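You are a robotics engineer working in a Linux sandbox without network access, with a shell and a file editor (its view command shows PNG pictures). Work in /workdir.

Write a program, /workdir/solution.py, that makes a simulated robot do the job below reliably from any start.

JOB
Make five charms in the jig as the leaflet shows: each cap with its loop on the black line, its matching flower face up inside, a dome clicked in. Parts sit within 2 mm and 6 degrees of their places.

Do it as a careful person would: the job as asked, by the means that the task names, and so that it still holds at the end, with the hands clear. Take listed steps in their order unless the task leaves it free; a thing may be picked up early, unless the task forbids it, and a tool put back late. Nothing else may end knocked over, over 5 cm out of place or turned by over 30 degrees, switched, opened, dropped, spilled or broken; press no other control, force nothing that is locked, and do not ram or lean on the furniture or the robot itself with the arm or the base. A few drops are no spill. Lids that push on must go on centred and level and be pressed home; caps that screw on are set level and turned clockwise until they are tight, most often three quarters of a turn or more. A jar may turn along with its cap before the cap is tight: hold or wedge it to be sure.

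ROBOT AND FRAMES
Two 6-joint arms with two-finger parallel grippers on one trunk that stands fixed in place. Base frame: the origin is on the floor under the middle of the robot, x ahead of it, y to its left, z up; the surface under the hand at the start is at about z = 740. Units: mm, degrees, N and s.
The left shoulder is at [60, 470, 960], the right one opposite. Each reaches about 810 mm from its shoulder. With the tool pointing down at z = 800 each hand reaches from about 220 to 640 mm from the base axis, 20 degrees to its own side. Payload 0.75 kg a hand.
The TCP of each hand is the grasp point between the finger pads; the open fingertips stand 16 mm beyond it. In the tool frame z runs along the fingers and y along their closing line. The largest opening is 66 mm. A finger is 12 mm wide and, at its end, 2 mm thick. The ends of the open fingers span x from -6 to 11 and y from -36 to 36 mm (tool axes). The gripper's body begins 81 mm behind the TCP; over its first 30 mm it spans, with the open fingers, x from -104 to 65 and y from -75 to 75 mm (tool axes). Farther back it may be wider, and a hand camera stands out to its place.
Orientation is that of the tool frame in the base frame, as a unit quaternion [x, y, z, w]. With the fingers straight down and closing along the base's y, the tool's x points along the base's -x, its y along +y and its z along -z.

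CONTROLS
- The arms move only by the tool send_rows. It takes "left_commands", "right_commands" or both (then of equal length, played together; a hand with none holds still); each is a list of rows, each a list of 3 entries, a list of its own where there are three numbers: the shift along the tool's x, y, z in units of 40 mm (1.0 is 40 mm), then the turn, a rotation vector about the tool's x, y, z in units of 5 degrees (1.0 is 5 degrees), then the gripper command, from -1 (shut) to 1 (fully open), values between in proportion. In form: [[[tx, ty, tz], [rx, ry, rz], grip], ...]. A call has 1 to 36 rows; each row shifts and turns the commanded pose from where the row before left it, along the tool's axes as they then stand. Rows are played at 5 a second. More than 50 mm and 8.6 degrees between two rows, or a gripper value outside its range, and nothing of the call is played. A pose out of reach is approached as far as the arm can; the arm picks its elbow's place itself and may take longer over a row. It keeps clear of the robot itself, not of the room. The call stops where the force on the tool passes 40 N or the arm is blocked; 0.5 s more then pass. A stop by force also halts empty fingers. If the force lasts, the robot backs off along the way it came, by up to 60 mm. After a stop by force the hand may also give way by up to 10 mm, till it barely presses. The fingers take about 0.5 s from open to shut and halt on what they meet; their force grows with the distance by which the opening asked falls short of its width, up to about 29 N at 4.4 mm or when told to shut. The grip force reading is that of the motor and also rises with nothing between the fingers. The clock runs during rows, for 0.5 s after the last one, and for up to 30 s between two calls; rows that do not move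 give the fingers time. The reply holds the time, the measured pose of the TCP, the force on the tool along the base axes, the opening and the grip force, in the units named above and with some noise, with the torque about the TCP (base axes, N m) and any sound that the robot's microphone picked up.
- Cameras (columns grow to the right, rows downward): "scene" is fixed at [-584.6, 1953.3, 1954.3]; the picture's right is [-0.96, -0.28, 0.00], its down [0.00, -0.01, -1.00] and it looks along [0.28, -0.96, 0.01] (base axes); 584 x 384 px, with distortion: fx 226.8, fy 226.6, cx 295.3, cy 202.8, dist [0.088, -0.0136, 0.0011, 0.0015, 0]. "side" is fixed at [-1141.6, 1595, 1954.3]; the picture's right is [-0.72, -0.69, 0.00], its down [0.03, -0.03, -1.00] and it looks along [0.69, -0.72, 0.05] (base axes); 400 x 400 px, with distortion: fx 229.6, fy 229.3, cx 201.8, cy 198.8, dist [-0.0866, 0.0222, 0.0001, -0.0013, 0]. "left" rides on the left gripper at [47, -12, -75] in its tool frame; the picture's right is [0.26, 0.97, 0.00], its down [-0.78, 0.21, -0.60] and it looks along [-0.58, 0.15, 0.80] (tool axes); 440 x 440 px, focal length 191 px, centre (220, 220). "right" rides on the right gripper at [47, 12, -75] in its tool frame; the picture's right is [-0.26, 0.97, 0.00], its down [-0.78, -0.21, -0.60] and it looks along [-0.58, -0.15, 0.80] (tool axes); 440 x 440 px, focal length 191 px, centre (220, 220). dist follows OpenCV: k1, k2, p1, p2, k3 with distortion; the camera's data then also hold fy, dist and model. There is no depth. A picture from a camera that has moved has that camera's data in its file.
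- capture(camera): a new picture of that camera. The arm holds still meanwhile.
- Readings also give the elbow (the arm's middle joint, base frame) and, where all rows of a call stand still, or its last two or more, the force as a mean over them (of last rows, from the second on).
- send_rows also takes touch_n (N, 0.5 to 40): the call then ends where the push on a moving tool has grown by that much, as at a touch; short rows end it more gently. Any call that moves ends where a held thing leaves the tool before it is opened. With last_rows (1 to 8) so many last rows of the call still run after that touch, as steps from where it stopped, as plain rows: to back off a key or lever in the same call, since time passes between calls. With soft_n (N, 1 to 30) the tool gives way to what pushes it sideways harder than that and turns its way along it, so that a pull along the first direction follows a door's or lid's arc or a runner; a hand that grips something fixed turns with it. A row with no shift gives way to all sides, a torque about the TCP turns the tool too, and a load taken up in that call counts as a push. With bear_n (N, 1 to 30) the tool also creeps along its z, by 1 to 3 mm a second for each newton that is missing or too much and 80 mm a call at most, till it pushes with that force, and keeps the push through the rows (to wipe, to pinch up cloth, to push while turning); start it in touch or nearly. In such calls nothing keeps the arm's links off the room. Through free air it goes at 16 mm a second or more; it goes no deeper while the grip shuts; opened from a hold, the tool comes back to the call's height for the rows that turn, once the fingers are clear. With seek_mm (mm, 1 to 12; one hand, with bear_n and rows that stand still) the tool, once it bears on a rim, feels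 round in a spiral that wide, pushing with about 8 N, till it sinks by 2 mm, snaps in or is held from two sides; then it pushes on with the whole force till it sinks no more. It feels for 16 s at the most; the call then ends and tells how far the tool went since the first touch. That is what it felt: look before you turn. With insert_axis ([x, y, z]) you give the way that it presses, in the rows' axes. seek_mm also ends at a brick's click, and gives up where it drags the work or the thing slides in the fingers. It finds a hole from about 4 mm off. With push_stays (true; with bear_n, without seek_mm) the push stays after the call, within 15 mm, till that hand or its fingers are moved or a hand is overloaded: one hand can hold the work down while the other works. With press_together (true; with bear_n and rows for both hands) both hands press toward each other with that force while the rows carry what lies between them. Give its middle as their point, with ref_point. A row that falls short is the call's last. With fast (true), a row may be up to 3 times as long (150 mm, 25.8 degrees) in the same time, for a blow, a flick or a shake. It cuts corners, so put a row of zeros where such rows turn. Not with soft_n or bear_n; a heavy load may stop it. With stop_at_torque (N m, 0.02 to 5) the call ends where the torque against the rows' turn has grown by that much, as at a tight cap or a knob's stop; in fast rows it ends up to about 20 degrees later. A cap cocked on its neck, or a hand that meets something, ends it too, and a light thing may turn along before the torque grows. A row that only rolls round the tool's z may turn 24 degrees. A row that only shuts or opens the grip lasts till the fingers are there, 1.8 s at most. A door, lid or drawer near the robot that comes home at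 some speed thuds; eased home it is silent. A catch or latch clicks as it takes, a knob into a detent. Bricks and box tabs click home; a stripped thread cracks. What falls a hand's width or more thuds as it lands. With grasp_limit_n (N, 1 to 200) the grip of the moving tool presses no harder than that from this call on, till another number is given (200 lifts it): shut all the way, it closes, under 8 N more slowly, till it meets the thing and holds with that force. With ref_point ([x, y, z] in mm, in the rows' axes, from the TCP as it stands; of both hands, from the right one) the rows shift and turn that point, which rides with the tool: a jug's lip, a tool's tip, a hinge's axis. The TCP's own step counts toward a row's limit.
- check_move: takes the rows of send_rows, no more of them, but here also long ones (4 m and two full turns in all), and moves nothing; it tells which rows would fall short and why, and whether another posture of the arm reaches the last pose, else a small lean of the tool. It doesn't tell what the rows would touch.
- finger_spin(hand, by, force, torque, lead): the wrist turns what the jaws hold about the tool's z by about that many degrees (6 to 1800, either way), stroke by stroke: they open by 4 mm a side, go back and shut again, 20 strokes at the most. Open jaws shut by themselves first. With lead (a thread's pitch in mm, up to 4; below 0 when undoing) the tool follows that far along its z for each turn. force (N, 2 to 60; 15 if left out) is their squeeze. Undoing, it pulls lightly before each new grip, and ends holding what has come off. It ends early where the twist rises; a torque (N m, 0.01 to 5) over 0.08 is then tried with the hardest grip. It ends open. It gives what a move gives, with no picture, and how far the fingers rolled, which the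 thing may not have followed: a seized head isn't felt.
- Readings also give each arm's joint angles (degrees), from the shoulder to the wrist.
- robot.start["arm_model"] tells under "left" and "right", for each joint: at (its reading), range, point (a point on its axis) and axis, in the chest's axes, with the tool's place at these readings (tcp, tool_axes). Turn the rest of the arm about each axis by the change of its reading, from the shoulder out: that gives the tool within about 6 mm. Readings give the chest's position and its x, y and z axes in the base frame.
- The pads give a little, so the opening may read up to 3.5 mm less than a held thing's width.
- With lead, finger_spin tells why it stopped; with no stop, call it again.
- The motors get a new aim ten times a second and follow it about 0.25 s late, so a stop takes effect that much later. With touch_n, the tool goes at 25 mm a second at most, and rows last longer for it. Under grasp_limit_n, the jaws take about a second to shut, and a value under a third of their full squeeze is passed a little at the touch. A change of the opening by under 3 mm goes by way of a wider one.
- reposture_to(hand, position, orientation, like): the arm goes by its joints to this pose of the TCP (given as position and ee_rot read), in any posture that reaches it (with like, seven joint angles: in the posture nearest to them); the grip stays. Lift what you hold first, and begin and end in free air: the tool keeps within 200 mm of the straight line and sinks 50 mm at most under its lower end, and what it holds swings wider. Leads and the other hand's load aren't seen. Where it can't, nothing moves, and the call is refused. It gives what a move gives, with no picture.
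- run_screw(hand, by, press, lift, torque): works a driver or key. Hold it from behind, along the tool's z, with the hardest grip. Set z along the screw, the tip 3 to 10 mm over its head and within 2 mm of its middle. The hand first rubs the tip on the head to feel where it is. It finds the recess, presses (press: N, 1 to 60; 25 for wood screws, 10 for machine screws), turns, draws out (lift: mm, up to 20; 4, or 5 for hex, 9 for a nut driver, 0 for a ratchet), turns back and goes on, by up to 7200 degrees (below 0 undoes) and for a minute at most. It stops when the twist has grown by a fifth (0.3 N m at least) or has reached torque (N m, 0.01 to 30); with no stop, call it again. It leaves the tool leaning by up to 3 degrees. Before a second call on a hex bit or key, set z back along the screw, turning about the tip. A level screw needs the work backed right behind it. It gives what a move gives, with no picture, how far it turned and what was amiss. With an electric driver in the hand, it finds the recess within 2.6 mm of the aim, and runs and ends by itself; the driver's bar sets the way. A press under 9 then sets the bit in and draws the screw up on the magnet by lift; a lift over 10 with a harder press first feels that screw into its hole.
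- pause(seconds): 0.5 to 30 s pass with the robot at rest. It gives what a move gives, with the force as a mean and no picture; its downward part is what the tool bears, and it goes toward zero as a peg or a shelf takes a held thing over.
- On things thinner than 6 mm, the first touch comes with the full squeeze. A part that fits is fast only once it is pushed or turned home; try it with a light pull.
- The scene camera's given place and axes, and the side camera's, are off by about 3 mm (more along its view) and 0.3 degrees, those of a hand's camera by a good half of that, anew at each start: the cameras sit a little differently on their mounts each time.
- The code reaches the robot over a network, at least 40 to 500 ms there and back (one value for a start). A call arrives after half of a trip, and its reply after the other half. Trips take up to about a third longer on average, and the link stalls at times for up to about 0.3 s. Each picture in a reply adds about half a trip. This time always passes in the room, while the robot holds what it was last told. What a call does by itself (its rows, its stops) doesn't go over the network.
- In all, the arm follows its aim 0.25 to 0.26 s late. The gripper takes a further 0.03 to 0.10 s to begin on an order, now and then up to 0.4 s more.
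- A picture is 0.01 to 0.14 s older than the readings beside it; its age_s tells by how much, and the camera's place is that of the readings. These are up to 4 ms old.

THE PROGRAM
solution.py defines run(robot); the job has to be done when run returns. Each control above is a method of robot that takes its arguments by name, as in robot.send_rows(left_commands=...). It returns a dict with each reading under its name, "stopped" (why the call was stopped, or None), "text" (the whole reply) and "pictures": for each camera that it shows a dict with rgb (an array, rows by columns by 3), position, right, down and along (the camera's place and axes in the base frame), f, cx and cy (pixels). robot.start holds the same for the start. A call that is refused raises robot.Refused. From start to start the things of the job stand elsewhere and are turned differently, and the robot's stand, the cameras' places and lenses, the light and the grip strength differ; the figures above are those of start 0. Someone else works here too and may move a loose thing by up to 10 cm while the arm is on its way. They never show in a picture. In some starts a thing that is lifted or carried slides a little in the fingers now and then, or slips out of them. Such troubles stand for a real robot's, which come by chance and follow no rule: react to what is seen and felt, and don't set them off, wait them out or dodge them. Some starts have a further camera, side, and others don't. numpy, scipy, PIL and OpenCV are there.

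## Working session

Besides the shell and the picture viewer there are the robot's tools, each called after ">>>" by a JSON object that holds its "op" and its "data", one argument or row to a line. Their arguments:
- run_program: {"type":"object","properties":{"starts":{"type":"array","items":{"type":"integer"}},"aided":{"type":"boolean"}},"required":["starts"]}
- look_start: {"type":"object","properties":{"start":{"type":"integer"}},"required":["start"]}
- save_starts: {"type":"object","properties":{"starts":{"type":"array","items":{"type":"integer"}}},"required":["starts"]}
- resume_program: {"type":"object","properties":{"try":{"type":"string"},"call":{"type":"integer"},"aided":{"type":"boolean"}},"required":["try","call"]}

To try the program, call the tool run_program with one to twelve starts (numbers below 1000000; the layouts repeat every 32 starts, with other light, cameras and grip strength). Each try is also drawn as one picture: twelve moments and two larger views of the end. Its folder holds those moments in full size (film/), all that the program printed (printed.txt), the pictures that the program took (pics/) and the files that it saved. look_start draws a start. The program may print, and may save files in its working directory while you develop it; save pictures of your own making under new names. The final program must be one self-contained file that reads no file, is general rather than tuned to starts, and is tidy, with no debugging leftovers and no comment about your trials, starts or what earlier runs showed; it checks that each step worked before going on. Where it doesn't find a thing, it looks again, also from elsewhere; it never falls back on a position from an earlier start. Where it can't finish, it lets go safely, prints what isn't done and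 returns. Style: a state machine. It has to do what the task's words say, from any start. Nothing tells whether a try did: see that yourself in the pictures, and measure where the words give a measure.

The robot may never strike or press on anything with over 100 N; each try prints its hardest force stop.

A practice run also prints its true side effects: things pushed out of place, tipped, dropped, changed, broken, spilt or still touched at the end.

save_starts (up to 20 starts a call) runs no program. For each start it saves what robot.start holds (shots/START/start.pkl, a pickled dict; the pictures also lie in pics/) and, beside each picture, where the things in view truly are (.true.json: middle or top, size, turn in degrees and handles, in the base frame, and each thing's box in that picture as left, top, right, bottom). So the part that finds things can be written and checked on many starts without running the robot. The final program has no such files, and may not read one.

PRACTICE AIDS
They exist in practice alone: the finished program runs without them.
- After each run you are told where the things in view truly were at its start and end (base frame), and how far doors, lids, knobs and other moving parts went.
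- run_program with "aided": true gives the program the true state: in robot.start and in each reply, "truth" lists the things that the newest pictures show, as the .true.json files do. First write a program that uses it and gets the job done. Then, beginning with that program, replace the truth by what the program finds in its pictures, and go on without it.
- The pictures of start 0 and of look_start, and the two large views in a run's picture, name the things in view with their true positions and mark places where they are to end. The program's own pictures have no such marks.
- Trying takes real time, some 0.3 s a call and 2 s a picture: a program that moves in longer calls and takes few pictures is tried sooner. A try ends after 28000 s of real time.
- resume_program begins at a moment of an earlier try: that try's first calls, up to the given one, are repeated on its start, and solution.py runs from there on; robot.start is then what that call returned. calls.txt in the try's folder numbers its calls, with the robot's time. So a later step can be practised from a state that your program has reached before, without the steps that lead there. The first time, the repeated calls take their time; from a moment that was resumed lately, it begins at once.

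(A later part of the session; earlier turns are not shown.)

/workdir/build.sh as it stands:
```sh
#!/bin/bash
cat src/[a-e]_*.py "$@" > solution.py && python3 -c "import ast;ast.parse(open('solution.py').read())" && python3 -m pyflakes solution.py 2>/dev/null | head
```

```bash
cd /workdir && cat src/d_arm.py src/d_plan.py
```

```text
# ---------------------------------------------------------------------------- the arms

class Setback(Exception):
    """A step didn't work; the job can go on by looking again."""


def tip_of(tool):
    return carry(tool, TIP)


def tool_with_tip(axes, tip):
    return pose(axes, np.asarray(tip, float) - axes @ TIP)


class Arm:
    """One arm with its gripper and camera. All poses are true ones, by way of the calibration.

    Friction makes each joint rest short of its aim. That lag is learnt for both directions and added
    to the aim; what is left over is taken out by settle.
    """
    SCATTER = np.array([0.09, 0.14, 0.14, 0.15, 0.15])  # of a joint's small step, degrees
    STIFFNESS = np.array([80.0, 230.0, 150.0, 30.0, 70.0, 12.0])  # N m per radian

    def __init__(self, robot, side, calibration):
        self.robot, self.side, self.calibration = robot, side, calibration
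        self.mount, self.gains = None, np.ones(3)
        self.grip = FULL_OPENING
        self.sounds = []
        self.lag = {1: np.array([0.3, 0.2, 0.55, 0.15, 0.1, 0.25]), -1: np.array([-0.3, -1.1, -0.15, -0.15, -0.3, -0.25])}
        self.way, self.lessons = np.zeros(6), {1: np.zeros(6), -1: np.zeros(6)}
        self._read(robot.start)
        self.aim = self.q.copy()

    def _read(self, reply):
        self.q = joints_at(self.side, pose(from_quaternion(reply[self.side + "_ee_rot"]), reply[self.side + "_position"]))
        self.opening = float(reply[self.side + "_width"])
        self.sounds += [line for line in reply["text"].splitlines() if line.startswith("heard")]

    @property
    def tool(self):
        return self.calibration.tool(self.side, self.q)

    @property
    def tip(self):
        return tip_of(self.tool)

    def joints(self, tool):
        return self.calibration.joints(self.side, tool)

    def look(self):
        picture = self.robot.capture(camera=self.side)["pictures"][self.side]
        u, _, v = np.linalg.svd(np.array([picture["right"], picture["down"], picture["along"]]).T)
        self.q = joints_at(self.side, pose(u @ v, picture["position"]) @ inverse(CAMERA_MOUNT[self.side]))
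        view = View(picture, self.tool, CAMERA_MOUNT[self.side], self.opening, self.gains)
        if self.mount is None:
            self.mount = fit_mount(view, self.opening)
        return view if self.mount is None else View(picture, self.tool, self.mount, self.opening, self.gains)

    def reposture(self, tool):
        """Goes to a pose in free air by the joints. Unlike rows, this also fixes what the commanded pose is."""
        aim = self.joints(tool) + self._lags()
        asked = tool_at(self.side, aim)
        self._read(self.robot.reposture_to(hand=self.side, position=asked[:3, 3].tolist(),
                                           orientation=to_quaternion(asked).tolist(), like=np.insert(aim, 2, 0).tolist()))
        self.aim, self.way = aim, np.zeros(6)

    def play(self, aims, **options):
        """Sends these joint aims as rows."""
        rows = []
        for aim in aims:
            aim = np.r_[aim[:2], max(aim[2], 22.0), aim[3:]]
            step = difference(tool_at(self.side, self.aim), tool_at(self.side, aim))
            for parts in range(int(max(norm(step[:3]) / 42, norm(step[3:]) / 7.5)) + 1, 0, -1):
                following = self.aim + (aim - self.aim) / parts
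                step = difference(tool_at(self.side, self.aim), tool_at(self.side, following))
                rows.append([(step[:3] / 40).tolist(), (step[3:] / 5).tolist(), 2 * self.grip / FULL_OPENING - 1])
                self.aim = following
        for first in range(0, len(rows), 36):
            reply = self.robot.send_rows(**{self.side + "_commands": rows[first:first + 36]}, **options)
            self._read(reply)
            if reply["stopped"]:
                self.way = np.zeros(6)
                self.aim = self.q + (0 if "now the measured" in reply["text"] + reply["stopped"] else self._lags())
                raise Setback(f"the {self.side} arm was {reply['stopped']}")

    def set_grip(self, opening, **options):
        self.grip = float(np.clip(opening, 0.0, FULL_OPENING))
        self.play([self.aim], **options)

    def _lags(self):
        return np.where(self.way > 0, self.lag[1], np.where(self.way < 0, self.lag[-1], (self.lag[1] + self.lag[-1]) / 2))

    def _learn_lags(self, moved, rate):
        surprise = self.aim - self.q - self._lags()
        for way in (1, -1):
            taught, fresh = moved * np.where(self.way == way, 1.0, 0.4), 1 / (1 + self.lessons[way])
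            self.lag[way] = self.lag[way] + taught * np.maximum(rate, fresh) * np.clip(surprise, -0.6 - fresh, 0.6 + fresh)
            self.lessons[way] += moved * (self.way == way)

    def _line(self, start, goal, step, swing):
        """Poses from start to goal: the tip goes straight, and the hand turns the way its wrist allows."""
        ends = []
        for tool in (start, goal):
            ahead = bearing(wrist_of(self.side, tool))
            heading = ahead + wrap(heading_of(tool) - ahead)
            ends.append((tip_of(tool), heading, about_z(-heading) @ tool[:3, :3]))
        (p0, h0, r0), (p1, h1, r1) = ends
        tipping = turn_vector(r0.T @ r1)
        count = int(np.ceil(max(norm(p1 - p0) / step, np.hypot(h1 - h0, norm(tipping)) / swing))) + 1
        for s in np.arange(1, count + 1) / count:
            s = 0.5 * s + 0.5 * s * s * (3 - 2 * s)
            tool = tool_with_tip(about_z(h0 + s * (h1 - h0)) @ r0 @ turn(s * tipping), p0 + s * (p1 - p0))
            yield within_reach(self.side, tool, WRIST_REACH + 3)

    def move(self, *goals, step=30.0, swing=6.0):
        """Goes through the goals on straight lines, by at most about step mm and swing degrees a row."""
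        aims, start, anchor, travelled = [], self.tool, self.q.copy(), np.zeros(6)
        for goal in goals:
            for tool in self._line(start, goal, step, swing):
                q = self.joints(tool)
                going = np.abs(q - anchor) > 0.08
                way = np.where(going, np.sign(q - anchor), self.way)
                travelled = np.where(way == self.way, travelled, 0.0) + going * np.abs(q - anchor)
                self.way, anchor = way, np.where(going, q, anchor)
                aims.append(q + self._lags())
            start = goal
        self.play(aims + aims[-1:])
        self._learn_lags(travelled > 0.6, 0.3)

    def travel(self, goal, level):
        """Goes to the goal with the tip no lower than level on the way, unless the goal is right beside it."""
        if flat_distance(self.tip, tip_of(goal)) < 15 and norm(difference(self.tool, goal)[3:]) < 15:
            self.move(goal, step=15.0)
        else:
            self.move(*(above(t, level - tip_of(t)[2]) for t in (self.tool, goal) if tip_of(t)[2] < level - 1), goal)

    def _slopes(self, point):
        """How a point that rides with the tool moves with each joint, in mm per degree."""
        return np.array([carry(self.calibration.tool(self.side, self.q + 0.01 * e), point) - carry(self.tool, point)
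                         for e in np.eye(6)]).T / 0.01

    def pushes(self, point, direction, forces):
        """Presses ever harder, yielding after each force. The aims are those that load the soft joints
        as such a force at point does, so that the point doesn't wander sideways."""
        slopes, start, aim = self._slopes(point), carry(self.tool, point), self.aim.copy()
        per_newton = direction @ slopes * np.degrees(1) ** 2 / 1000 / self.STIFFNESS
        for force in forces:
            moved = carry(self.tool, point) - start
            aside = moved - (moved @ direction) * direction
            aim[:3] -= 0.7 * np.linalg.solve(slopes[:, :3], aside)
            self.play([aim + force * per_newton] * 2)
            yield (carry(self.tool, point) - start) @ direction

    def _nudge(self, goal, point, tolerance):
        """The joint steps that best take out a small error. Each joint that moves adds scatter, so few do."""
        def error(q):
            tool = self.calibration.tool(self.side, q)
            return np.r_[(carry(goal, point) - carry(tool, point)) / tolerance, turn_vector(goal @ inverse(tool))[:2] / 1.3]
        now = error(self.q)
        slope = np.array([(now - error(self.q + 0.05 * e)) / 0.05 for e in np.eye(6)[:5]]).T
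        options = []
        for joints in (list(c) for n in (1, 2, 3, 4, 5) for c in itertools.combinations(range(5), n)):
            steps = np.zeros(6)
            steps[joints] = np.linalg.solve(slope[:, joints].T @ slope[:, joints] + 0.3 * np.eye(len(joints)), slope[:, joints].T @ now)
            cost = norm(now - slope @ steps[:5]) ** 2 + 0.5 * norm(slope[:, joints] * self.SCATTER[joints]) ** 2
            options.append((cost, steps))
        return min(options, key=lambda option: option[0])[1]

    def settle(self, goal, tolerance, point=TIP, spin=1.5, tries=8):
        """Corrects till point, which rides with the tool, is within tolerance (flat, upright) of its goal."""
        for attempt in range(tries + 1):
            error, twist = carry(goal, point) - carry(self.tool, point), difference(self.tool, goal)[3:]
            placed = np.hypot(*error[:2]) < tolerance[0] and abs(error[2]) < tolerance[1] and norm(twist[:2]) < 2.5
            if placed and abs(twist[2]) < spin or attempt == tries:
                return placed and abs(twist[2]) < spin
            steps = np.zeros(6) if placed else self._nudge(goal, point, np.array(tolerance)[[0, 0, 1]])
            left = difference(self.calibration.tool(self.side, self.q + steps), goal)[5]
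            steps[5] = MIRROR[self.side] * left * (abs(left) > 0.6 * spin)
            way = np.where(steps != 0, np.sign(steps), self.way)
            onward, self.way = way == self.way, way
            fresh = self.q + steps + self._lags()
            further = np.clip(self.aim + 0.85 * steps, fresh - 0.35, fresh + 0.35)
            aim = np.where(steps == 0, self.aim, np.where(onward, further, fresh - 0.15 * steps))
            before = self.q
            self.play([aim, aim])
            self._learn_lags((self.q - before) * np.sign(steps) > 0.12, 0.15)


# ---------------------------------------------------------------------------- choosing grips

FINGER_FACE = np.array([(-6.4, 0, 0.6), (-1.3, 0, 15.6), (9.0, 0, 15.6), (11.4, 0, 0.6)])
FINGER_CORNERS = np.array([(9, 0, 15.6), (-1.3, 0, 15.6), (9, 2, 15.6), (-1.3, 2, 15.6), (10.5, 6, 7), (-4, 5, 7),
                           (12, 10, -2), (-7, 8, -2), (16.5, 26, -28), (-16, 20, -28), (25, 30, -48)])
BODY_CORNERS = np.array([(x, y, -81.0) for x in (-104, -20, 65) for y in (-75, -38, 0, 38, 75)])
LEANS = np.array([-18, -12, -6, 0, 6, 12, 18, 24, 29, 34, 38, 42])
HEADINGS = np.arange(0, 360, 10)
SPARE = 12.0  # how much wider than a part the fingers open beside it
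TABLE = 740.0  # about


def grip_on(waist, toe, heading, lean):
    """The tool's pose in a part's frame: the fingers' faces cross the waist right beside the part's middle."""
    axes = leaning(heading, lean)
    heights = FINGER_FACE @ axes[2]
    heights += toe - waist - heights.min()
    crossings = [a + (b - a) * ha / (ha - hb) for a, b, ha, hb in zip(FINGER_FACE, FINGER_FACE[1:], heights, heights[1:])
                 if ha * hb < 0]
    return pose(axes, (0, 0, waist) - axes @ np.mean(crossings, 0))


def hand_points(opening):
    fingers = FINGER_CORNERS + (0, opening / 2, 0)
    return np.vstack([fingers, fingers * (1, -1, 1), BODY_CORNERS])


def strain(side, tool):
    """How awkward a pose is for the arm; infinite where it should not be asked for."""
    reach, q = norm(wrist_of(side, tool)), joints_at(side, tool)
    if reach > WRIST_REACH or not 20 < q[4] < 118 or abs(q[5]) > 162 or tool[2, 2] > -0.64 or tool[2, 0] > 0.42:
        return np.inf
    return (max(0.0, reach - 540) / 5 + max(0.0, reach - 574) / 2 + max(0.0, 30 - q[4]) + max(0.0, abs(q[5]) - 145) / 2
            + (q[5] / 110) ** 2 + (q[3] / 25) ** 2)


def jig_distance(jig, points):
    local = carry(inverse(jig), points)
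    return np.linalg.norm(np.maximum(np.c_[np.abs(local[:, :2]) - JIG_HALF, local[:, 2]], 0), axis=1)


def crowding(part, tool, jig, others):
    """The cost of having the open hand near the jig or other parts, or one finger lower than the other."""
    points, gap = carry(tool, hand_points(part.kind.width + SPARE)), 10.0
    if jig_distance(jig, [part.place])[0] > 5 and part.place[2] < carry(jig, (*carry(inverse(jig), part.place)[:2], -6))[2]:
        gap = min(gap, jig_distance(jig, points).min())
    for other in others:
        beside = np.linalg.norm(points[:, :2] - other[:2], axis=1) - 16
        gap = min(gap, np.hypot(np.maximum(beside, 0), np.maximum(points[:, 2] - other[2] - 7, 0)).min())
    askew = 0.0 if jig_distance(jig, [part.place])[0] <= 5 else np.degrees(abs(tool[2, 1]))
    return max(0.0, 7 - gap) ** 2 + askew


def viewpoint(side, point, distance, swing=0.0, lean=None):
    """A pose from which the hand's camera sees point, with the tip about that distance from it."""
    if lean is None:
        lean = np.clip((flat_distance(point, SHOULDER[side]) - 520) / 4.5, 0, 32)
    axes = leaning(bearing(point - SHOULDER[side]) + swing, lean)
    return within_reach(side, tool_with_tip(axes, point - distance * axes[:, 2]), 565.0)


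class Routes:
    """The costs of all ways of bringing a part to its seat: at once, or by way of a spot on the table,
    where it is put down and taken anew. Tables run over arm, lean and heading."""

    def __init__(self, part, seat, spots):
        self.part, self.seat, kind = part, seat, part.kind
        self.grips = np.array([[grip_on(kind.waist, max(kind.toe, part.footing), heading, lean) for heading in HEADINGS]
                               for lean in LEANS])
        self.handling = np.abs(LEANS)[:, None] / 3 + (LEANS[:, None] < 0) + 0.0 * HEADINGS
        self.seating = self._strains(seat)
        if kind is CAP:
            self.handling[:, np.abs(np.cos(np.radians(HEADINGS))) > 0.7] = np.inf  # the loop would be between the pads
        else:
            self.seating[:] = self.seating.min(2, keepdims=True)
        self.relays, self.relaying = [], np.full_like(self.seating, np.inf)
        for spot in spots:
            table = self._strains(pose(None, spot))
            for k, heading in enumerate(HEADINGS):
                there = np.roll(table, -k, 2)
                onward = (there + self.handling + self.seating).min() + (40 if kind is FLOWER else 10)
                self.relays.append((onward, pose(about_z(heading), spot)))
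                self.relaying = np.minimum(self.relaying, there + onward)

    def _strains(self, t):
        return np.array([[[strain(side, tool) for tool in row] for row in t @ self.grips] for side in SIDES])

    def best_grip(self, side_in_use, further_cost):
        """The arm and the tool's pose in the part's frame."""
        costs = self._strains(self.part.pose) + self.handling + np.minimum(self.seating, self.relaying)
        costs += np.array([1.5 * (side != side_in_use) for side in SIDES])[:, None, None]
        for index in map(tuple, np.argwhere(np.isfinite(costs))):
            costs[index] += further_cost(SIDES[index[0]], self.part.pose @ self.grips[index[1:]])
        best = np.unravel_index(np.argmin(costs), costs.shape)
        if not np.isfinite(costs[best]):
            raise Setback("it lies out of reach")
        return SIDES[best[0]], self.grips[best[1:]]

    def best_relay(self, side, held):
        """The cost and the pose of putting the held part down on the table."""
        return min(((min(onward, 999) + strain(side, t @ inverse(held)), t) for onward, t in self.relays),
                   key=lambda option: option[0], default=(np.inf, None))
```

```bash
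cd /workdir && cat src/b_view.py
```

```text
# ---------------------------------------------------------------------------- pictures and edge fitting

@dataclass
class Edges:
    """Points on a thing's edges. Going along direction, the colour rises by contrast toward the right."""
    points: np.ndarray
    directions: np.ndarray
    contrast: np.ndarray

    def __add__(self, other):
        return Edges(*(np.vstack([a, b]) for a, b in zip(vars(self).values(), vars(other).values())))

    def __getitem__(self, keep):
        return Edges(*(a[keep] for a in vars(self).values()))


NO_EDGES = Edges(*np.zeros((3, 0, 3)))
BRIGHTER, DARKER = np.ones(3), -np.ones(3)


def edges_through(points, directions, contrast):
    return Edges(points, unit(directions), np.tile(contrast / np.abs(contrast).sum(), (len(points), 1)))


def line(a, b, count, contrast):
    a, b = np.array(a, float), np.array(b, float)
    return edges_through(a + (np.arange(count)[:, None] + 0.5) / count * (b - a), np.tile(b - a, (count, 1)), contrast)


def ring(radius, z=0.0, count=36, start=0.0, end=360.0):
    angles = np.radians(start + (np.arange(count) + 0.5) / count * (end - start))
    return np.c_[radius * np.cos(angles), radius * np.sin(angles), np.full(count, z)]


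def arc(centre, radius, count, contrast, start=0.0, end=360.0):
    """An edge round centre; contrast is the outside's colour less the inside's."""
    spokes = ring(radius, 0.0, count, start, end)
    return edges_through(spokes + centre, np.cross((0, 0, 1), spokes), contrast)


def rectangle(x0, x1, y0, y1, spacing, contrast):
    corners = [(x0, y0, 0), (x1, y0, 0), (x1, y1, 0), (x0, y1, 0), (x0, y0, 0)]
    return sum((line(a, b, max(1, round(norm(np.subtract(a, b)) / spacing)), contrast)
                for a, b in zip(corners, corners[1:])), NO_EDGES)


def finger_edges(opening):
    """The outline of the two fingertips, in the tool frame."""
    result = NO_EDGES
    for s in (-1, 1):
        def at(x, y, z):
            return x, s * (opening / 2 + y), z
        for a, b, count in ((at(7.8, 0, 15.63), at(-0.1, 0, 15.63), 6),
                            (at(-2.3, 0.27, 12.63), at(-11.5, 2.7, -14.37), 14),
                            (at(11.9, 10.39, -2.37), at(9.5, 1.99, 12.63), 14)):
            result += line(*(a, b)[::s], count, BRIGHTER)
    return result


FINGER_BLOCKS = (  # corners of convex blocks that cover a finger; y counts outward from its inner face
    [(9.2, 0, 15.8), (9.2, 0.6, 15.8), (-1.5, 0, 15.8), (-28, 6.5, -62), (-28, 28, -62), (16.5, 3.5, -28), (16.5, 26, -28)],
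    [(16.5, 3.5, -28), (16.5, 26, -28), (23, 4, -35), (23, 28, -35), (25, 5, -48), (25, 30, -48),
     (19, 6, -70), (19, 36, -70), (-20, 6, -62), (-20, 30, -62)],
)


@dataclass
class Fit:
    pose: np.ndarray
    support: float  # share of the visible edge points that lie on an edge of the picture
    count: int  # how many do
    covariance: np.ndarray


class View:
    """One picture of a hand camera, with the pose that the hand had."""

    def __init__(self, picture, tool, mount, opening, gains):
        self.rgb = np.asarray(picture["rgb"], np.float32) * gains.astype(np.float32)
        self.shade = np.log(self.rgb.mean(-1) + 10)
        self.focal = picture["f"]
        self.centre = np.array([picture["cx"], picture["cy"]]) - 0.5
        self.tool, self.mount = tool, mount
        self.free = np.zeros(self.rgb.shape[:2], np.uint8)
        self.free[3:-12, 3:-3] = 1
        for block, s in itertools.product(FINGER_BLOCKS, (-1, 1)):
            self.hide(carry(tool, (np.array(block, float) + (0, opening / 2, 0)) * (1, s, 1)))

    @property
    def camera(self):
        return self.tool @ self.mount

    def eye(self, t):
        """The camera's place in the frame t."""
        return carry(inverse(t), self.camera[:3, 3])

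    def project(self, points):
        p = carry(inverse(self.camera), points)
        return self.centre + self.focal * p[..., :2] / np.maximum(p[..., 2:], 1.0)

    def on_level(self, pixels, z):
        """Where the rays through these pixels meet the level z."""
        pixels, camera = np.asarray(pixels, float), self.camera
        rays = np.concatenate([(pixels - self.centre) / self.focal, np.ones_like(pixels[..., :1])], -1) @ camera[:3, :3].T
        return camera[:3, 3] + rays * (z - camera[2, 3]) / np.minimum(rays[..., 2:], -1e-3)

    def hide(self, points):
        """Marks what lies behind the hull of these points as not to be seen."""
        hull = cv2.convexHull(np.clip(self.project(points), -3000, 3000).round().astype(np.int32))
        cv2.fillConvexPoly(self.free, hull, 0)
        cv2.polylines(self.free, [hull], True, 0, 3)

    @staticmethod
    def _sample(image, pixels, how):
        flat = pixels.reshape(-1, 2).astype(np.float32)
        grid = np.resize(flat, (len(flat) // 1024 + 1, 1024, 2))
        values = cv2.remap(image, grid, None, how, borderMode=cv2.BORDER_REPLICATE)
        return values.reshape(-1, *image.shape[2:])[:len(flat)].reshape(*pixels.shape[:-1], *image.shape[2:])

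    def colours(self, pixels):
        return self._sample(self.rgb, pixels, cv2.INTER_LINEAR)

    def shades(self, pixels):
        return self._sample(self.shade, pixels, cv2.INTER_LINEAR)

    def colours_at(self, points):
        return self.colours(self.project(points))

    def sees(self, pixels):
        return self._sample(self.free, pixels, cv2.INTER_NEAREST) > 0

    def lay(self, edges, t):
        """The pixels of a thing's edge points, and the edges' normals there."""
        pixels = self.project(carry(t, edges.points))
        along = unit(self.project(carry(t, edges.points + 0.1 * edges.directions)) - pixels)
        return pixels, along[:, ::-1] * (-1, 1)

    def best_shift(self, edges, pixels, normals, reach):
        """The shift in the picture at which the edges as a whole meet most contrast."""
        steps = np.arange(-reach, reach + 0.1, 1.0 if reach <= 12 else 2.0)
        shifts = np.array(list(itertools.product(steps, steps)))
        at = pixels + shifts[:, None]
        outer, inner = self.colours(at + 1.5 * normals), self.colours(at - 1.5 * normals)
        rise = ((outer - inner) * edges.contrast).sum(-1) / ((outer + inner).mean(-1) / 2 + 10)
        return shifts[np.argmax((np.clip(rise, -0.25, 0.25) * self.sees(at)).sum(1))]

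    def find_edges(self, edges, pixels, normals, reach, least):
        """How far along each normal the picture's edge lies, and whether there is one."""
        steps = np.arange(-reach - 1.5, reach + 1.51, 0.5)
        at = pixels[:, None] + steps[:, None] * normals[:, None]
        profile = sum(self.colours(at + k * (normals[:, ::-1] * (1, -1))[:, None]) for k in (-0.8, 0, 0.8)) / 3
        level = np.einsum("nmc,nc->nm", profile, edges.contrast)
        rise, steps = (level[:, 4:] - level[:, :-4]) / (profile.mean((1, 2))[:, None] + 10), steps[2:-2]
        peak = np.zeros_like(rise)
        peak[:, 1:-1] = (rise[:, 1:-1] >= rise[:, :-2]) & (rise[:, 1:-1] >= rise[:, 2:])
        merit = peak * rise * np.exp(-0.25 * (steps / reach) ** 2)
        rows, best = np.arange(len(rise)), np.clip(np.argmax(merit, 1), 1, len(steps) - 2)
        before, top, after = (rise[rows, best + k] for k in (-1, 0, 1))
        offset = steps[best] + np.clip(0.25 * (before - after) / np.minimum(before - 2 * top + after, -1e-9), -0.5, 0.5)
        return offset, (merit[rows, best] > 0) & (top > least)

    def fit(self, model, t, spread, shift=8, reaches=(4, 2.5, 1.5), least=0.04):
        """Fits a thing's pose to the picture, starting from t, which is known to within spread.

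        model gives the edges that face the camera, from the camera's place in the thing's frame.
        """
        start, prior = t, np.diag(1 / np.square(spread))
        for reach in ([0] if shift else []) + list(reaches):
            edges = model(self.eye(t))
            pixels, normals = self.lay(edges, t)
            visible = self.sees(pixels + 1.5 * normals) & self.sees(pixels - 1.5 * normals)
            if visible.sum() < 8:
                return Fit(start, 0.0, 0, np.linalg.inv(prior))
            edges, pixels, normals = edges[visible], pixels[visible], normals[visible]
            if reach:
                offset, found = self.find_edges(edges, pixels, normals, reach, least)
            else:
                offset, found = normals @ self.best_shift(edges, pixels, normals, shift), np.ones(len(pixels), bool)
            target, scale = pixels + offset[:, None] * normals, max(0.4, reach / 3) if reach else 50.0
            for _ in range(3):
                local = inverse(self.camera) @ t
                p = carry(local, edges.points)
                misfit = ((self.centre + self.focal * p[:, :2] / p[:, 2:] - target) * normals).sum(1)
                slope = self.focal / p[:, 2:] * np.c_[normals, -(normals * p[:, :2]).sum(1) / p[:, 2]] @ local[:3, :3]
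                slope = np.c_[slope, np.radians(np.cross(edges.points, slope))]
                weighted = slope.T * (found / (1 + (misfit / scale) ** 2))
                information = weighted @ slope + prior
                t = varied(t, -np.linalg.solve(information, weighted @ misfit + prior @ difference(start, t)))
        good = found & (np.abs(misfit) < 0.9)
        return Fit(t, float(good.mean()), int(good.sum()), np.linalg.inv(information))


def fit_mount(view, opening):
    """The camera's true place on the hand, from where the fingertips show; None if they don't show well."""
    view.free[:] = 1
    edges = finger_edges(opening)
    fit = view.fit(lambda eye: edges, view.tool, [3.0] * 3 + [0.01] * 3, shift=9, reaches=(5, 3, 2, 1.5), least=0.12)
    return inverse(fit.pose) @ view.camera if fit.support > 0.85 else None


# ---------------------------------------------------------------------------- the jig

JIG_HALF = np.array([140.0, 36.0])  # its frame: middle of the top face, x toward pocket 5, y toward the lines
PITCH, POCKET_Y, POCKET_RADIUS, POCKET_DEPTH, LABEL_Y = 52.0, 2.0, 16.7, 4.2, -26.4
LABEL_RGB = np.array([[200, 45, 55], [240, 195, 45], [50, 95, 190], [50, 160, 80], [135, 65, 180]], float)
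WHITE_RGB, WOOD_RGB = np.array([235.0, 232.0, 222.0]), np.array([215.0, 160.0, 110.0])
HUES = np.array([355.0, 45.0, 218.0, 135.0, 277.0])
JIG_TOP = 769.0  # about


def pocket_x(pocket):
    return (pocket - 2) * PITCH


def jig_edges(filled=()):
    result = rectangle(-140, 140, -36, 36, 9, np.array([-1, 0, 0.8])) + rectangle(-135, 135, -33.95, -18.8, 4.5, WOOD_RGB - WHITE_RGB)
    for pocket in range(5):
        x, rise = pocket_x(pocket), WHITE_RGB - LABEL_RGB[pocket]
        result += arc((x + 11.75, LABEL_Y, 0), 6.73, 6, rise, -70, 70) + arc((x - 11.75, LABEL_Y, 0), 6.73, 6, rise, 110, 250)
        mark = rectangle(x - 1.02, x + 1.02, 19.7, 34.75, 2.5, BRIGHTER)
        result += mark[mark.points[:, 1] > 28] if pocket in filled else mark + arc((x, POCKET_Y, 0), POCKET_RADIUS, 20, BRIGHTER)
    return result


def colour_masks(rgb, least_saturation):
    """For each of the five colours, the pixels that have it."""
    hue, saturation, value = np.moveaxis(cv2.cvtColor(np.ascontiguousarray(rgb, np.float32), cv2.COLOR_RGB2HSV), -1, 0)
    widths, floors = (17, 9, 24, 38, 30), least_saturation + np.array([0.17, 0.27, 0.05, 0.0, 0.0])
    return [(np.abs(wrap(hue - h)) < w) & (saturation > s) & (value > 28) for h, w, s in zip(HUES, widths, floors)]


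def guess_jig(view):
    """Rough poses of the jig, the likeliest first, from its row of coloured labels."""
    spots = []
    for pocket, mask in enumerate(colour_masks(cv2.GaussianBlur(view.rgb, (0, 0), 0.8), 0.28)):
        for contour in cv2.findContours(mask.astype(np.uint8) & view.free, cv2.RETR_EXTERNAL, cv2.CHAIN_APPROX_NONE)[0]:
            outline = view.on_level(contour[:, 0], JIG_TOP)[:, :2].astype(np.float32)
            moments = cv2.moments(cv2.convexHull(outline))
            if len(contour) > 10 and 110 < moments["m00"] < 900:
                spots.append((pocket, np.array([moments["m10"], moments["m01"]]) / moments["m00"]))
    guesses = {}
    for (i, a), (j, b) in itertools.combinations(spots, 2):
        if i == j or not 0.8 < norm(b - a) / abs(j - i) / PITCH < 1.25:
            continue
        step = (b - a) / (j - i)
        members = tuple(n for n, (k, c) in enumerate(spots) if norm(a + (k - i) * step - c) < 7)
        pockets, places = np.array([spots[n][0] for n in members]), np.array([spots[n][1] for n in members])
        step, middle = np.polyfit(pockets - 2, places, 1)
        eye = view.camera[:3, 3]
        label = eye + (np.r_[middle, JIG_TOP] - eye) * PITCH / norm(step)
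        guesses[members] = pose(about_z(bearing(step)), label) @ pose(None, (0, -LABEL_Y, 0))
    return [guesses[members] for members in sorted(guesses, key=len, reverse=True)[:3]]


def fit_jig(view, expected, filled):
    """The jig's pose in this view, looked for first where it is expected and then anywhere; or None."""
    edges = jig_edges(filled)

    def settled(t, spread, shift, reaches):
        fit = view.fit(lambda eye: edges, t, spread, shift, reaches)
        return fit if fit.support > 0.68 and fit.count > 45 else None

    loose = np.r_[[20.0] * 3, [6.0] * 3]
    fit = None if expected is None else settled(expected, loose, 8, (5, 3, 2, 1.5, 1.5))
    if fit and fit.support > 0.8:
        return fit
    for guess in guess_jig(view):
        tries = [settled(guess @ pose(turn((roll, 0, 0))), loose, 8, (8, 6, 4, 3, 2, 1.5, 1.5)) for roll in (0, -8, 8)]
        tries = [t for t in tries + [fit] if t]
        if tries:
            return max(tries, key=lambda t: t.count)
    return fit


def colour_gains(view, jig):
    """Gains on red, green and blue that make the jig's label strip white; None if too little of it shows."""
    pixels = view.project(carry(jig, [(x + dx, LABEL_Y + dy, 0) for x in (-78, -26, 26, 78)
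                                      for dx in (-2, 0, 2) for dy in (-3, 0, 3)]))
    colours = view.colours(pixels)[view.sees(pixels)]
    if len(colours) < 9:
        return None
    gains = np.median(WHITE_RGB / colours, 0)
    return gains / gains.mean()
```

```bash
cd /workdir && cat src/c_parts.py spy.py dev.py; ./build.sh spy.py
```

```text
# ---------------------------------------------------------------------------- the parts

# A part's frame lies in the middle of its underside; a cap's loop points along y.
RIM, FLOOR, FLOOR_RADIUS, TEETH, TEETH_RADIUS, TEETH_DEPTH = 6.0, 1.6, 12.85, 21, 15.04, 0.97
LOOP, LOOP_RADIUS = np.array([0.0, 18.8, 5.6]), 3.4
FLOWER_RADIUS, FLOWER_TOP = 12.72, 1.7
DOME_RADIUS, DOME_WALL, DOME_TOP, POST_RADIUS = 12.7, 4.8, 8.0, 8.85
POST_HEIGHT = 8.0
LEVEL = np.r_[5.0, 5.0, 8.0, 1.0, 1.0, 0.01]  # spreads for fits of a round edge: a part that lies flat,
TIPPED = np.r_[5.0, 5.0, 5.0, 10.0, 10.0, 0.01]  # one that may be tipped,
HELD = np.r_[1.0, 1.0, 1.0, 2.0, 2.0, 0.01]  # one that sits in the fingers as it was taken,
SEATED = np.r_[2.0, 2.0, 0.3, 0.5, 0.5, 0.01]  # and one that rests in the jig


@dataclass(frozen=True)
class Kind:
    name: str
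    width: float  # across the fingers
    waist: float  # height at which it is held
    toe: float  # height to which the fingers' lowest corner reaches
    seat: float  # height of its place over the pocket's floor
    squeeze: float  # N


CAP = Kind("cap", 31.5, 5.8, 2.8, 0.0, 12.0)
FLOWER = Kind("flower", 25.4, 0.85, -1.4, FLOOR, 6.0)
DOME = Kind("dome", 25.4, 3.4, 0.8, FLOOR + FLOWER_TOP, 12.0)


@dataclass(eq=False)
class Part:
    kind: Kind
    colour: int  # None for a dome
    pose: np.ndarray
    merit: float = 0.0  # how clearly it was seen
    footing: float = -POST_HEIGHT  # height of the surface round it, in its own frame
    lining: float = FLOOR  # height of the pale floor or flower in a cap

    @property
    def place(self):
        return self.pose[:3, 3]


def toward_eye(points, eye):
    """How squarely the outside of a part at these points faces the camera, from -1 to 1."""
    return unit(points * (1, 1, 0)) @ unit(eye)


def over_rim(points, eye):
    """Whether these points inside a cap show over its rim."""
    crossing = points + (eye - points) * (RIM - points[:, 2:]) / (eye[2] - points[:, 2:])
    return np.hypot(crossing[:, 0], crossing[:, 1]) < TEETH_RADIUS - 1.2


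def floor_model(colour, height=FLOOR):
    edges = arc((0, 0, height), FLOOR_RADIUS, 48, LABEL_RGB[colour] - WHITE_RGB)
    return lambda eye: edges[over_rim(edges.points, eye)]


def teeth_edges(view, t):
    """The cap's toothed outline, where it stands against the background."""
    def outline(teeth):
        angles, radii = 2 * np.pi * teeth / TEETH, TEETH_RADIUS + TEETH_DEPTH * (4 * np.abs(teeth % 1 - 0.5) - 1)
        return np.c_[radii * np.cos(angles), radii * np.sin(angles), np.full(len(teeth), RIM)]
    teeth = (np.arange(TEETH)[:, None] + (0.16, 0.34, 0.66, 0.84)).ravel()
    points, eye = outline(teeth), view.eye(t)
    away = bearing(-eye)
    wall = np.median(view.colours_at(carry(t, ring(13.8, RIM - 1.3, 12, away - 60, away + 60))), 0)
    contrast = view.colours_at(carry(t, points * (1.2, 1.2, 1))) - wall
    edges = Edges(points, unit(outline(teeth + 0.01) - points), contrast / (np.abs(contrast).sum(1, keepdims=True) + 1))
    return edges[toward_eye(points, eye) < 0.2]


def teeth_turn(view, t):
    """The small turn about its axis that brings the model's teeth onto those in the picture."""
    edges = teeth_edges(view, t)
    points = ring(TEETH_RADIUS, RIM, 8 * TEETH)
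    pixels = view.project(carry(t, points))
    use = view.sees(pixels) & (toward_eye(points, view.eye(t)) < 0.2)
    wall = -view.colours(pixels) @ np.median(edges.contrast, 0)
    wall -= np.convolve(np.r_[wall[-4:], wall, wall[:3]], np.ones(8) / 8, "valid")
    return np.degrees(np.angle((use * wall * np.exp(1j * TEETH * np.arctan2(points[:, 1], points[:, 0]))).sum())) / TEETH


def loop_colours(view, t, turns):
    """The colours inside, on and outside the loop's wire, for the cap at t turned by each of these angles."""
    axes = np.array([about_z(angle).T for angle in turns])
    pixels = [view.project(carry(t, (LOOP + ring(LOOP_RADIUS + d, 0, 16, -30, 210)) @ axes)) for d in (-1.8, 0, 1.8)]
    return [view.colours(at) for at in pixels], view.sees(pixels[1]).mean(1) > 0.7


def loop_strengths(view, t, turns):
    """How clearly a wire loop shows at each of these turns; nothing where the fingers hide that place."""
    colours, seen = loop_colours(view, t, turns)
    inner, wire, outer = np.log(np.array(colours) + 12)
    ridge = np.maximum(wire - np.maximum(inner, outer), 0.5 * (np.minimum(inner, outer) - wire)).max(-1)
    return seen * np.sort(np.clip(ridge, 0, 0.25), 1)[:, :12].mean(1)


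def fit_cap(view, t, spread, colour, height=FLOOR, shift=8):
    """A cap's pose, with its turn known only up to whole teeth; height is that of the pale floor or flower in it."""
    floor = floor_model(colour, height)
    rough = view.fit(floor, t, spread, shift, (4, 3, 2))
    if rough.support < 0.6:
        return rough
    t = rough.pose @ pose(about_z(teeth_turn(view, rough.pose)))
    teeth = teeth_edges(view, t)
    return view.fit(lambda eye: floor(eye) + teeth, t, np.r_[spread[:5], 5.0], 0, (1.5, 1.5, 1.5))


def find_loop(view, t):
    """t turned by whole teeth so that its loop is where the picture has it; None if that isn't clear."""
    turns = np.arange(TEETH) * 360 / TEETH
    strengths = loop_strengths(view, t, turns)
    second, best = np.sort(strengths)[-2:]
    return t @ pose(about_z(turns[np.argmax(strengths)])) if best > max(0.03, 1.6 * second) else None


def seated_cap(view, cap):
    """The pose of a cap in a pocket. Its teeth show badly there, so its turn is read from the grey loop on the wood."""
    fit = view.fit(floor_model(cap.colour, cap.lining), cap.pose, SEATED, 4, (3, 2, 1.5))
    if fit.support < 0.7:
        return None
    turns = np.arange(-180, 180, 2.0)
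    rough = turns[np.argmax(loop_strengths(view, fit.pose, turns) * np.where(np.abs(turns) < 25, 1.0, 0.5))]
    turns = rough + np.arange(-14, 14.1, 0.5)
    (inner, wire, outer), _ = loop_colours(view, fit.pose, turns)
    wood = np.median(view.colours_at(carry(fit.pose, ring(26, POCKET_DEPTH, 12, 50, 130))), 0)
    grey_wire, grey_outer = (np.clip((rgb / wood) @ (-1, 0, 1), 0, 0.35) for rgb in (wire, outer))
    bright = np.clip(np.log((wire + 12) / (np.maximum(inner, outer) + 12)).max(-1), 0, 0.25)
    merit = (grey_wire - 0.5 * grey_outer + bright).mean(1)
    weights = np.maximum(merit - 0.85 * merit.max(), 0) + 1e-9
    return fit.pose @ pose(about_z(np.average(turns, weights=weights)))


def flower_model(eye):
    return arc((0, 0, FLOWER_TOP), FLOWER_RADIUS, 48, DARKER)


def post_model(eye):
    edges = arc((0, 0, 0), POST_RADIUS, 48, np.array([0.5, 1, 1]))
    return edges[toward_eye(edges.points, eye * (1, 1, 0)) < 0.15]


def dome_merit(view, t, shifts, count=36):
    """How well the outline of a clear dome shows at t, shifted by each of these in its own axes.

    The outline may be brighter or darker than what is behind it, so only its roughness counts,
    against that of the background just outside.
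    """
    spokes, eyes = ring(DOME_RADIUS, 0, count), view.eye(t) - shifts
    far = unit(eyes) @ spokes.T < DOME_RADIUS ** 2 / np.linalg.norm(eyes, axis=1, keepdims=True)
    points = shifts[:, None] + spokes + far[..., None] * (0, 0, DOME_WALL)
    pixels = view.project(carry(t, points))
    along = unit(view.project(carry(t, points + 0.01 * np.cross((0, 0, 1), spokes))) - pixels)
    outward = along[..., ::-1] * (-1, 1)
    deep, inner, a, b, c = (sum(view.shades(pixels + d * outward + k * along) for k in (-1.2, 0, 1.2)) / 3
                            for d in (-1.6, -0.3, 1.2, 2.7, 4.2))
    slope = (c - a) / 3
    rough = np.maximum(np.abs(inner - a + 1.5 * slope), np.abs(deep - a + 2.8 * slope))
    calm = 1.5 * np.abs(a - 2 * b + c)
    seen = view.sees(pixels + 2 * outward) & view.sees(pixels - outward)
    return (seen * (rough - calm) / (rough + calm + 0.03)).sum(1) / np.maximum(seen.sum(1), count / 2)


def fit_dome(view, t, spread):
    """A dome's pose from its outline alone; only its place is fitted."""
    ray = view.eye(t) / view.eye(t)[2]
    across = np.arange(-1, 1.01, 0.08) * 2.5 * min(spread[0], 2.4)
    shifts = np.array([(x, y, 0) + z * ray for z in np.linspace(-2, 2, 9) * min(spread[2], 4) for x in across for y in across])
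    merit = dome_merit(view, t, shifts)
    weight = 40 * merit - 0.5 * np.square(shifts / spread[:3]).sum(1)
    best = int(np.argmax(weight))
    weight = np.exp(weight - weight[best])
    return Fit(t @ pose(None, weight @ shifts / weight.sum()), float(merit[best]), 0, None)


def refit(view, part, spread, shift=6):
    """The part's pose in this view, starting from where it is thought to be; None if it doesn't show there."""
    if part.kind is CAP:
        fit, least = fit_cap(view, part.pose, spread, part.colour, part.lining, shift), 0.72
    elif part.kind is FLOWER:
        fit, least = view.fit(flower_model, part.pose, spread, shift, (3, 2, 1.5, 1.5)), 0.65
    elif part.footing < 0:
        fit, least = view.fit(post_model, part.pose, spread, shift, (3, 2, 1.5, 1.5)), 0.85
    else:
        fit, least = fit_dome(view, part.pose, spread), 0.36
    return fit.pose if fit.support > least else None


# ---------------------------------------------------------------------------- spotting parts

CHROMA_AXES = np.array([1.0, -0.5 + 0.866j, -0.5 - 0.866j], np.complex64)
TINTS, BROWN = (2.0, 50.0, -148.0, 133.0, -74.0), 22.0  # directions of chroma


def chroma(rgb):
    """Hue and saturation as a complex number, whatever the strength of the light."""
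    return np.log(rgb + 10) @ CHROMA_AXES


def tint(chromas, direction):
    """How strongly colours lean toward this direction and no other."""
    turned = chromas * np.complex64(np.exp(-1j * np.radians(direction)))
    return np.maximum(turned.real - np.abs(turned.imag), 0)


def colours_round(view, t, radius, z):
    return view.colours_at(carry(t, ring(radius, z, 16)))


class Chart:
    """A view's chroma redrawn from straight above, for things at one level."""
    MARGIN = 18  # cells
    CELL = 1.5

    def __init__(self, view, level):
        eye = view.camera[:3, 3]
        half = 1.25 * (eye[2] - level) + self.MARGIN * self.CELL
        ticks = np.arange(-half, half, self.CELL)
        self.points = np.stack(np.broadcast_arrays(eye[0] + ticks, eye[1] + ticks[:, None], level), -1)
        pixels = view.project(self.points)
        self.chroma = chroma(view.colours(pixels))
        self.free = view.sees(pixels) & (unit(eye - self.points)[..., 2] > 0.6)

    def _around(self, image, radius, count=12):
        size = len(image) - 2 * self.MARGIN
        corners = self.MARGIN + (ring(radius, 0, count)[:, :2] / self.CELL).round().astype(int)
        return np.array([image[j:j + size, i:i + size] for i, j in corners])

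    def around(self, radius):
        """For each cell, the chroma on a circle round it."""
        return self._around(self.chroma, radius)

    def peaks(self, merits, least):
        """The places round which the merit is high in most directions, as (merit, point)."""
        merit = np.sort(merits * self._around(self.free, 14), 0)[2:7].mean(0).astype(np.float32)
        top = (merit > least) & (merit == cv2.dilate(merit, np.ones((17, 17))))
        return zip(merit[top], self._around(self.points, 0, 1)[0][top])


def shows_flower(view, t, colour):
    """Whether a flower of this colour lies face up at t."""
    return np.median(tint(chroma(colours_round(view, t, 5.5, FLOWER_TOP)), TINTS[colour])) > 0.28


def looks_right(view, part):
    """Whether the colours in and round a fitted part are those of its kind."""
    if part.kind is FLOWER:
        return shows_flower(view, part.pose, part.colour)
    if part.kind is CAP:
        floor, wall = (colours_round(view, part.pose, *at) for at in ((11.5, part.lining), (14.2, RIM - 1)))
        coloured = np.median(tint(chroma(wall) - chroma(floor), TINTS[part.colour])) > 0.12
        return coloured and np.median(np.abs(chroma(floor))) < 0.36 and np.median(floor) > 1.35 * np.median(wall)
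    post, beside = (colours_round(view, part.pose, radius, 0) for radius in (5.0, 17.0))
    brown = np.sort(tint(chroma(post), BROWN))[2] > np.sort(tint(chroma(beside), BROWN))[-4] + 0.06
    return brown and np.sort(np.abs(chroma(post)))[-3] < 0.55 and np.median(post) < 1.1 * np.median(beside)


def spot_parts(view, level):
    """The caps, the flowers and the domes on posts that this view shows at about that level."""
    chart, found = Chart(view, level), []

    def consider(kind, colour, height, peaks):
        for merit, point in peaks:
            part = Part(kind, colour, pose(None, point - (0, 0, height)), float(merit))
            part.pose = refit(view, part, LEVEL, 4)
            if part.pose is not None and looks_right(view, part):
                found.append(part)

    middle, beside = chart.around(5.5), chart.around(16)
    walls, outside = [chart.around(r) - middle for r in (12, 14, 16.5)], chart.around(22) - middle
    for colour, direction in enumerate(TINTS):
        wall = np.max([tint(wall, direction) for wall in walls], 0) - tint(outside, direction)
        consider(CAP, colour, 4.0, chart.peaks(wall * (np.abs(middle) < 0.4), 0.12))
        consider(FLOWER, colour, FLOWER_TOP, chart.peaks(tint(middle, direction) - tint(beside, direction), 0.25))
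    consider(DOME, None, 0.0, chart.peaks(tint(chart.around(4), BROWN) - tint(beside, BROWN), 0.1))
    return found


def spot_loose_domes(view, point, levels):
    """Domes that lie on a surface within 70 mm of point, the clearest first."""
    ticks = np.arange(-70, 70.1, 1.0)
    shifts = np.stack(np.broadcast_arrays(ticks, ticks[:, None], 0.0), -1)
    found = []
    for level in levels:
        t = pose(None, (point[0], point[1], level))
        merit = dome_merit(view, t, shifts.reshape(-1, 3), 24).reshape(len(ticks), -1).astype(np.float32)
        merit *= merit == cv2.dilate(merit, np.ones((15, 15)))
        for best in np.argsort(-merit, axis=None)[:3]:
            fit = fit_dome(view, shifted(t, shifts.reshape(-1, 3)[best]), np.r_[1.0, 1.0, 2.0])
            if fit.support > 0.42:
                found.append(Part(DOME, None, fit.pose, fit.support, 0.0))
    return sorted(found, key=lambda part: -part.merit)


# ---- development log
import pickle,time as _time,traceback as _tb
np.set_printoptions(precision=2,suppress=True,linewidth=170)
SPY=[];TAG=[''];JOB=[None];NOW=[0.0]
_read0,_look0,_init0=Arm._read,Arm.look,Job.__init__
def _read1(a,r):
    _read0(a,r);s=a.side;NOW[0]=r['time']
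    if hasattr(a,'aim'): SPY.append(dict(what='rows',tag=TAG[0],side=s,t=r['time'],real=_time.time(),aim=a.aim.copy(),q=a.q,way=a.way.copy(),lags=a._lags(),tool=a.tool,f=np.array(r[s+'_ft_force']),tq=np.array(r[s+'_ft_torque']),w=a.opening,gf=r[s+'_grasp_force'],grip=a.grip,stopped=r['stopped'],text='\n'.join(l for l in r['text'].splitlines() if not l.startswith(('left_','right_','time','chest','head pan','right joints','left joints')))))
def _look1(a):
    v=_look0(a);j=JOB[0];p=j.part
    SPY.append(dict(what='look',tag=TAG[0],side=a.side,t=NOW[0],real=_time.time(),q=a.q,tool=v.tool,w=a.opening,rgb=cv2.imencode('.png',(v.rgb/a.gains).round().clip(0,255).astype('u1'))[1],gains=a.gains,mount=v.mount,jig=j.jig,cal=a.calibration.state.copy(),pocket=j.pocket,kind=j.kind.name,held=j.held,part=None if p is None else p.pose,footing=None if p is None else p.footing,cap=j.charm.cap));return v
def _init1(j,robot): JOB[0]=j;_init0(j,robot)
Arm._read,Arm.look,Job.__init__=_read1,_look1,_init1
def note(*a): SPY.append(dict(what='note',tag=TAG[0],t=NOW[0],text=' '.join(str(x) for x in a)))
_print=print
def print(*a): note('PRINT',*a);_print(f'[{NOW[0]:.0f}]',*a)
def _wrap(name):
    f=getattr(Job,name)
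    def g(j):
        TAG[0]=name;note('>',name,COLOURS[j.pocket],j.kind.name);r=f(j)
        if name=='approach' and r is State.GRASP: T=j.part.pose@j.grip;note('  ',j.arm.side,'at',j.part.place.round(0),'foot',j.part.footing,'tilt',round(tilt_of(j.part.pose)),'lean',round(np.degrees(np.arcsin(-T[2,0]))),'reach',round(norm(wrist_of(j.arm.side,T))),'q',joints_at(j.arm.side,T).round(0))
        if name=='carry' and r is State.PLACE: T=j.release_pose(j.turn);note('   reach',round(norm(wrist_of(j.arm.side,T))),'q',joints_at(j.arm.side,T).round(0))
        return r
    setattr(Job,name,g)
for _n in 'wake calibrate choose search approach grasp carry place set_down inspect press recover finish'.split(): _wrap(_n)
_held0=Job.see_held
def _held1(j,v):
    b=j.held;_held0(j,v);note('   held',difference(b,j.held),j.arm.opening)
Job.see_held=_held1
_settle0=Arm.settle
def _settle1(a,goal,tol,point=TIP,**k):
    n=len(SPY);e0=carry(a.tool,point)-carry(goal,point);r=_settle0(a,goal,tol,point,**k);note('   settle',r,len(SPY)-n,e0,carry(a.tool,point)-carry(goal,point));return r
Arm.settle=_settle1
_seated0=seated_cap
def seated_cap(v,cap):
    r=_seated0(v,cap);note('   seated',None if r is None else difference(JOB[0].jig@pocket_pose(cap.colour),r));return r
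_run0=run
def run(robot):
    t0=_time.time()
    try: _run0(robot)
    except Exception: print(_tb.format_exc()[-1200:])
    finally:
        pickle.dump(SPY,open('spy.pkl','wb'));open('notes.txt','w').write('\n'.join(f"{l['t']:6.1f} {l['text']}" for l in SPY if l['what']=='note'))
        _print('sim',NOW[0],'real',round(_time.time()-t0),'calls',sum(l['what']=='rows' for l in SPY),'looks',sum(l['what']=='look' for l in SPY))
import pickle,glob,json,sys,time
for _f in sorted(glob.glob('/workdir/src/[a-e]_*.py')): exec(compile(open(_f).read(),_f,'exec'))
np.set_printoptions(precision=2,suppress=True,linewidth=170)
def show(view,pts=(),scale=2,box=None,mask=False,gamma=1):
    img=np.clip(view.rgb,0,255).copy()
    if gamma!=1: img=255*(img/255)**gamma
    if mask: img[view.free==0]=img[view.free==0]*.6+np.array([60,0,60])
    im=cv2.resize(img.astype('u1')[...,::-1],None,fx=scale,fy=scale,interpolation=cv2.INTER_CUBIC).copy()
    for uv,col in pts:
        for u,v in np.clip(uv,-999,999): cv2.circle(im,(int((u+.5)*scale*16),int((v+.5)*scale*16)),12,col,-1,cv2.LINE_AA,4)
    if box is not None:
        w=int((box[2]-box[0])*scale);h=int((box[3]-box[1])*scale)
        im=cv2.warpAffine(im,np.float32([[1,0,-int(box[0]*scale)],[0,1,-int(box[1]*scale)]]),(w,h))
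    return im
def label(im,t): cv2.putText(im,str(t),(2,12),0,.4,(0,255,255),1);return im
def grid(ims,cols):
    ims=ims+[0*ims[0]]*(-len(ims)%cols)
    return np.vstack([np.hstack(ims[i:i+cols]) for i in range(0,len(ims),cols)])
def campose(p):
    u,_,v=np.linalg.svd(np.array([p['right'],p['down'],p['along']]).T);return pose(u@v,p['position'])
```

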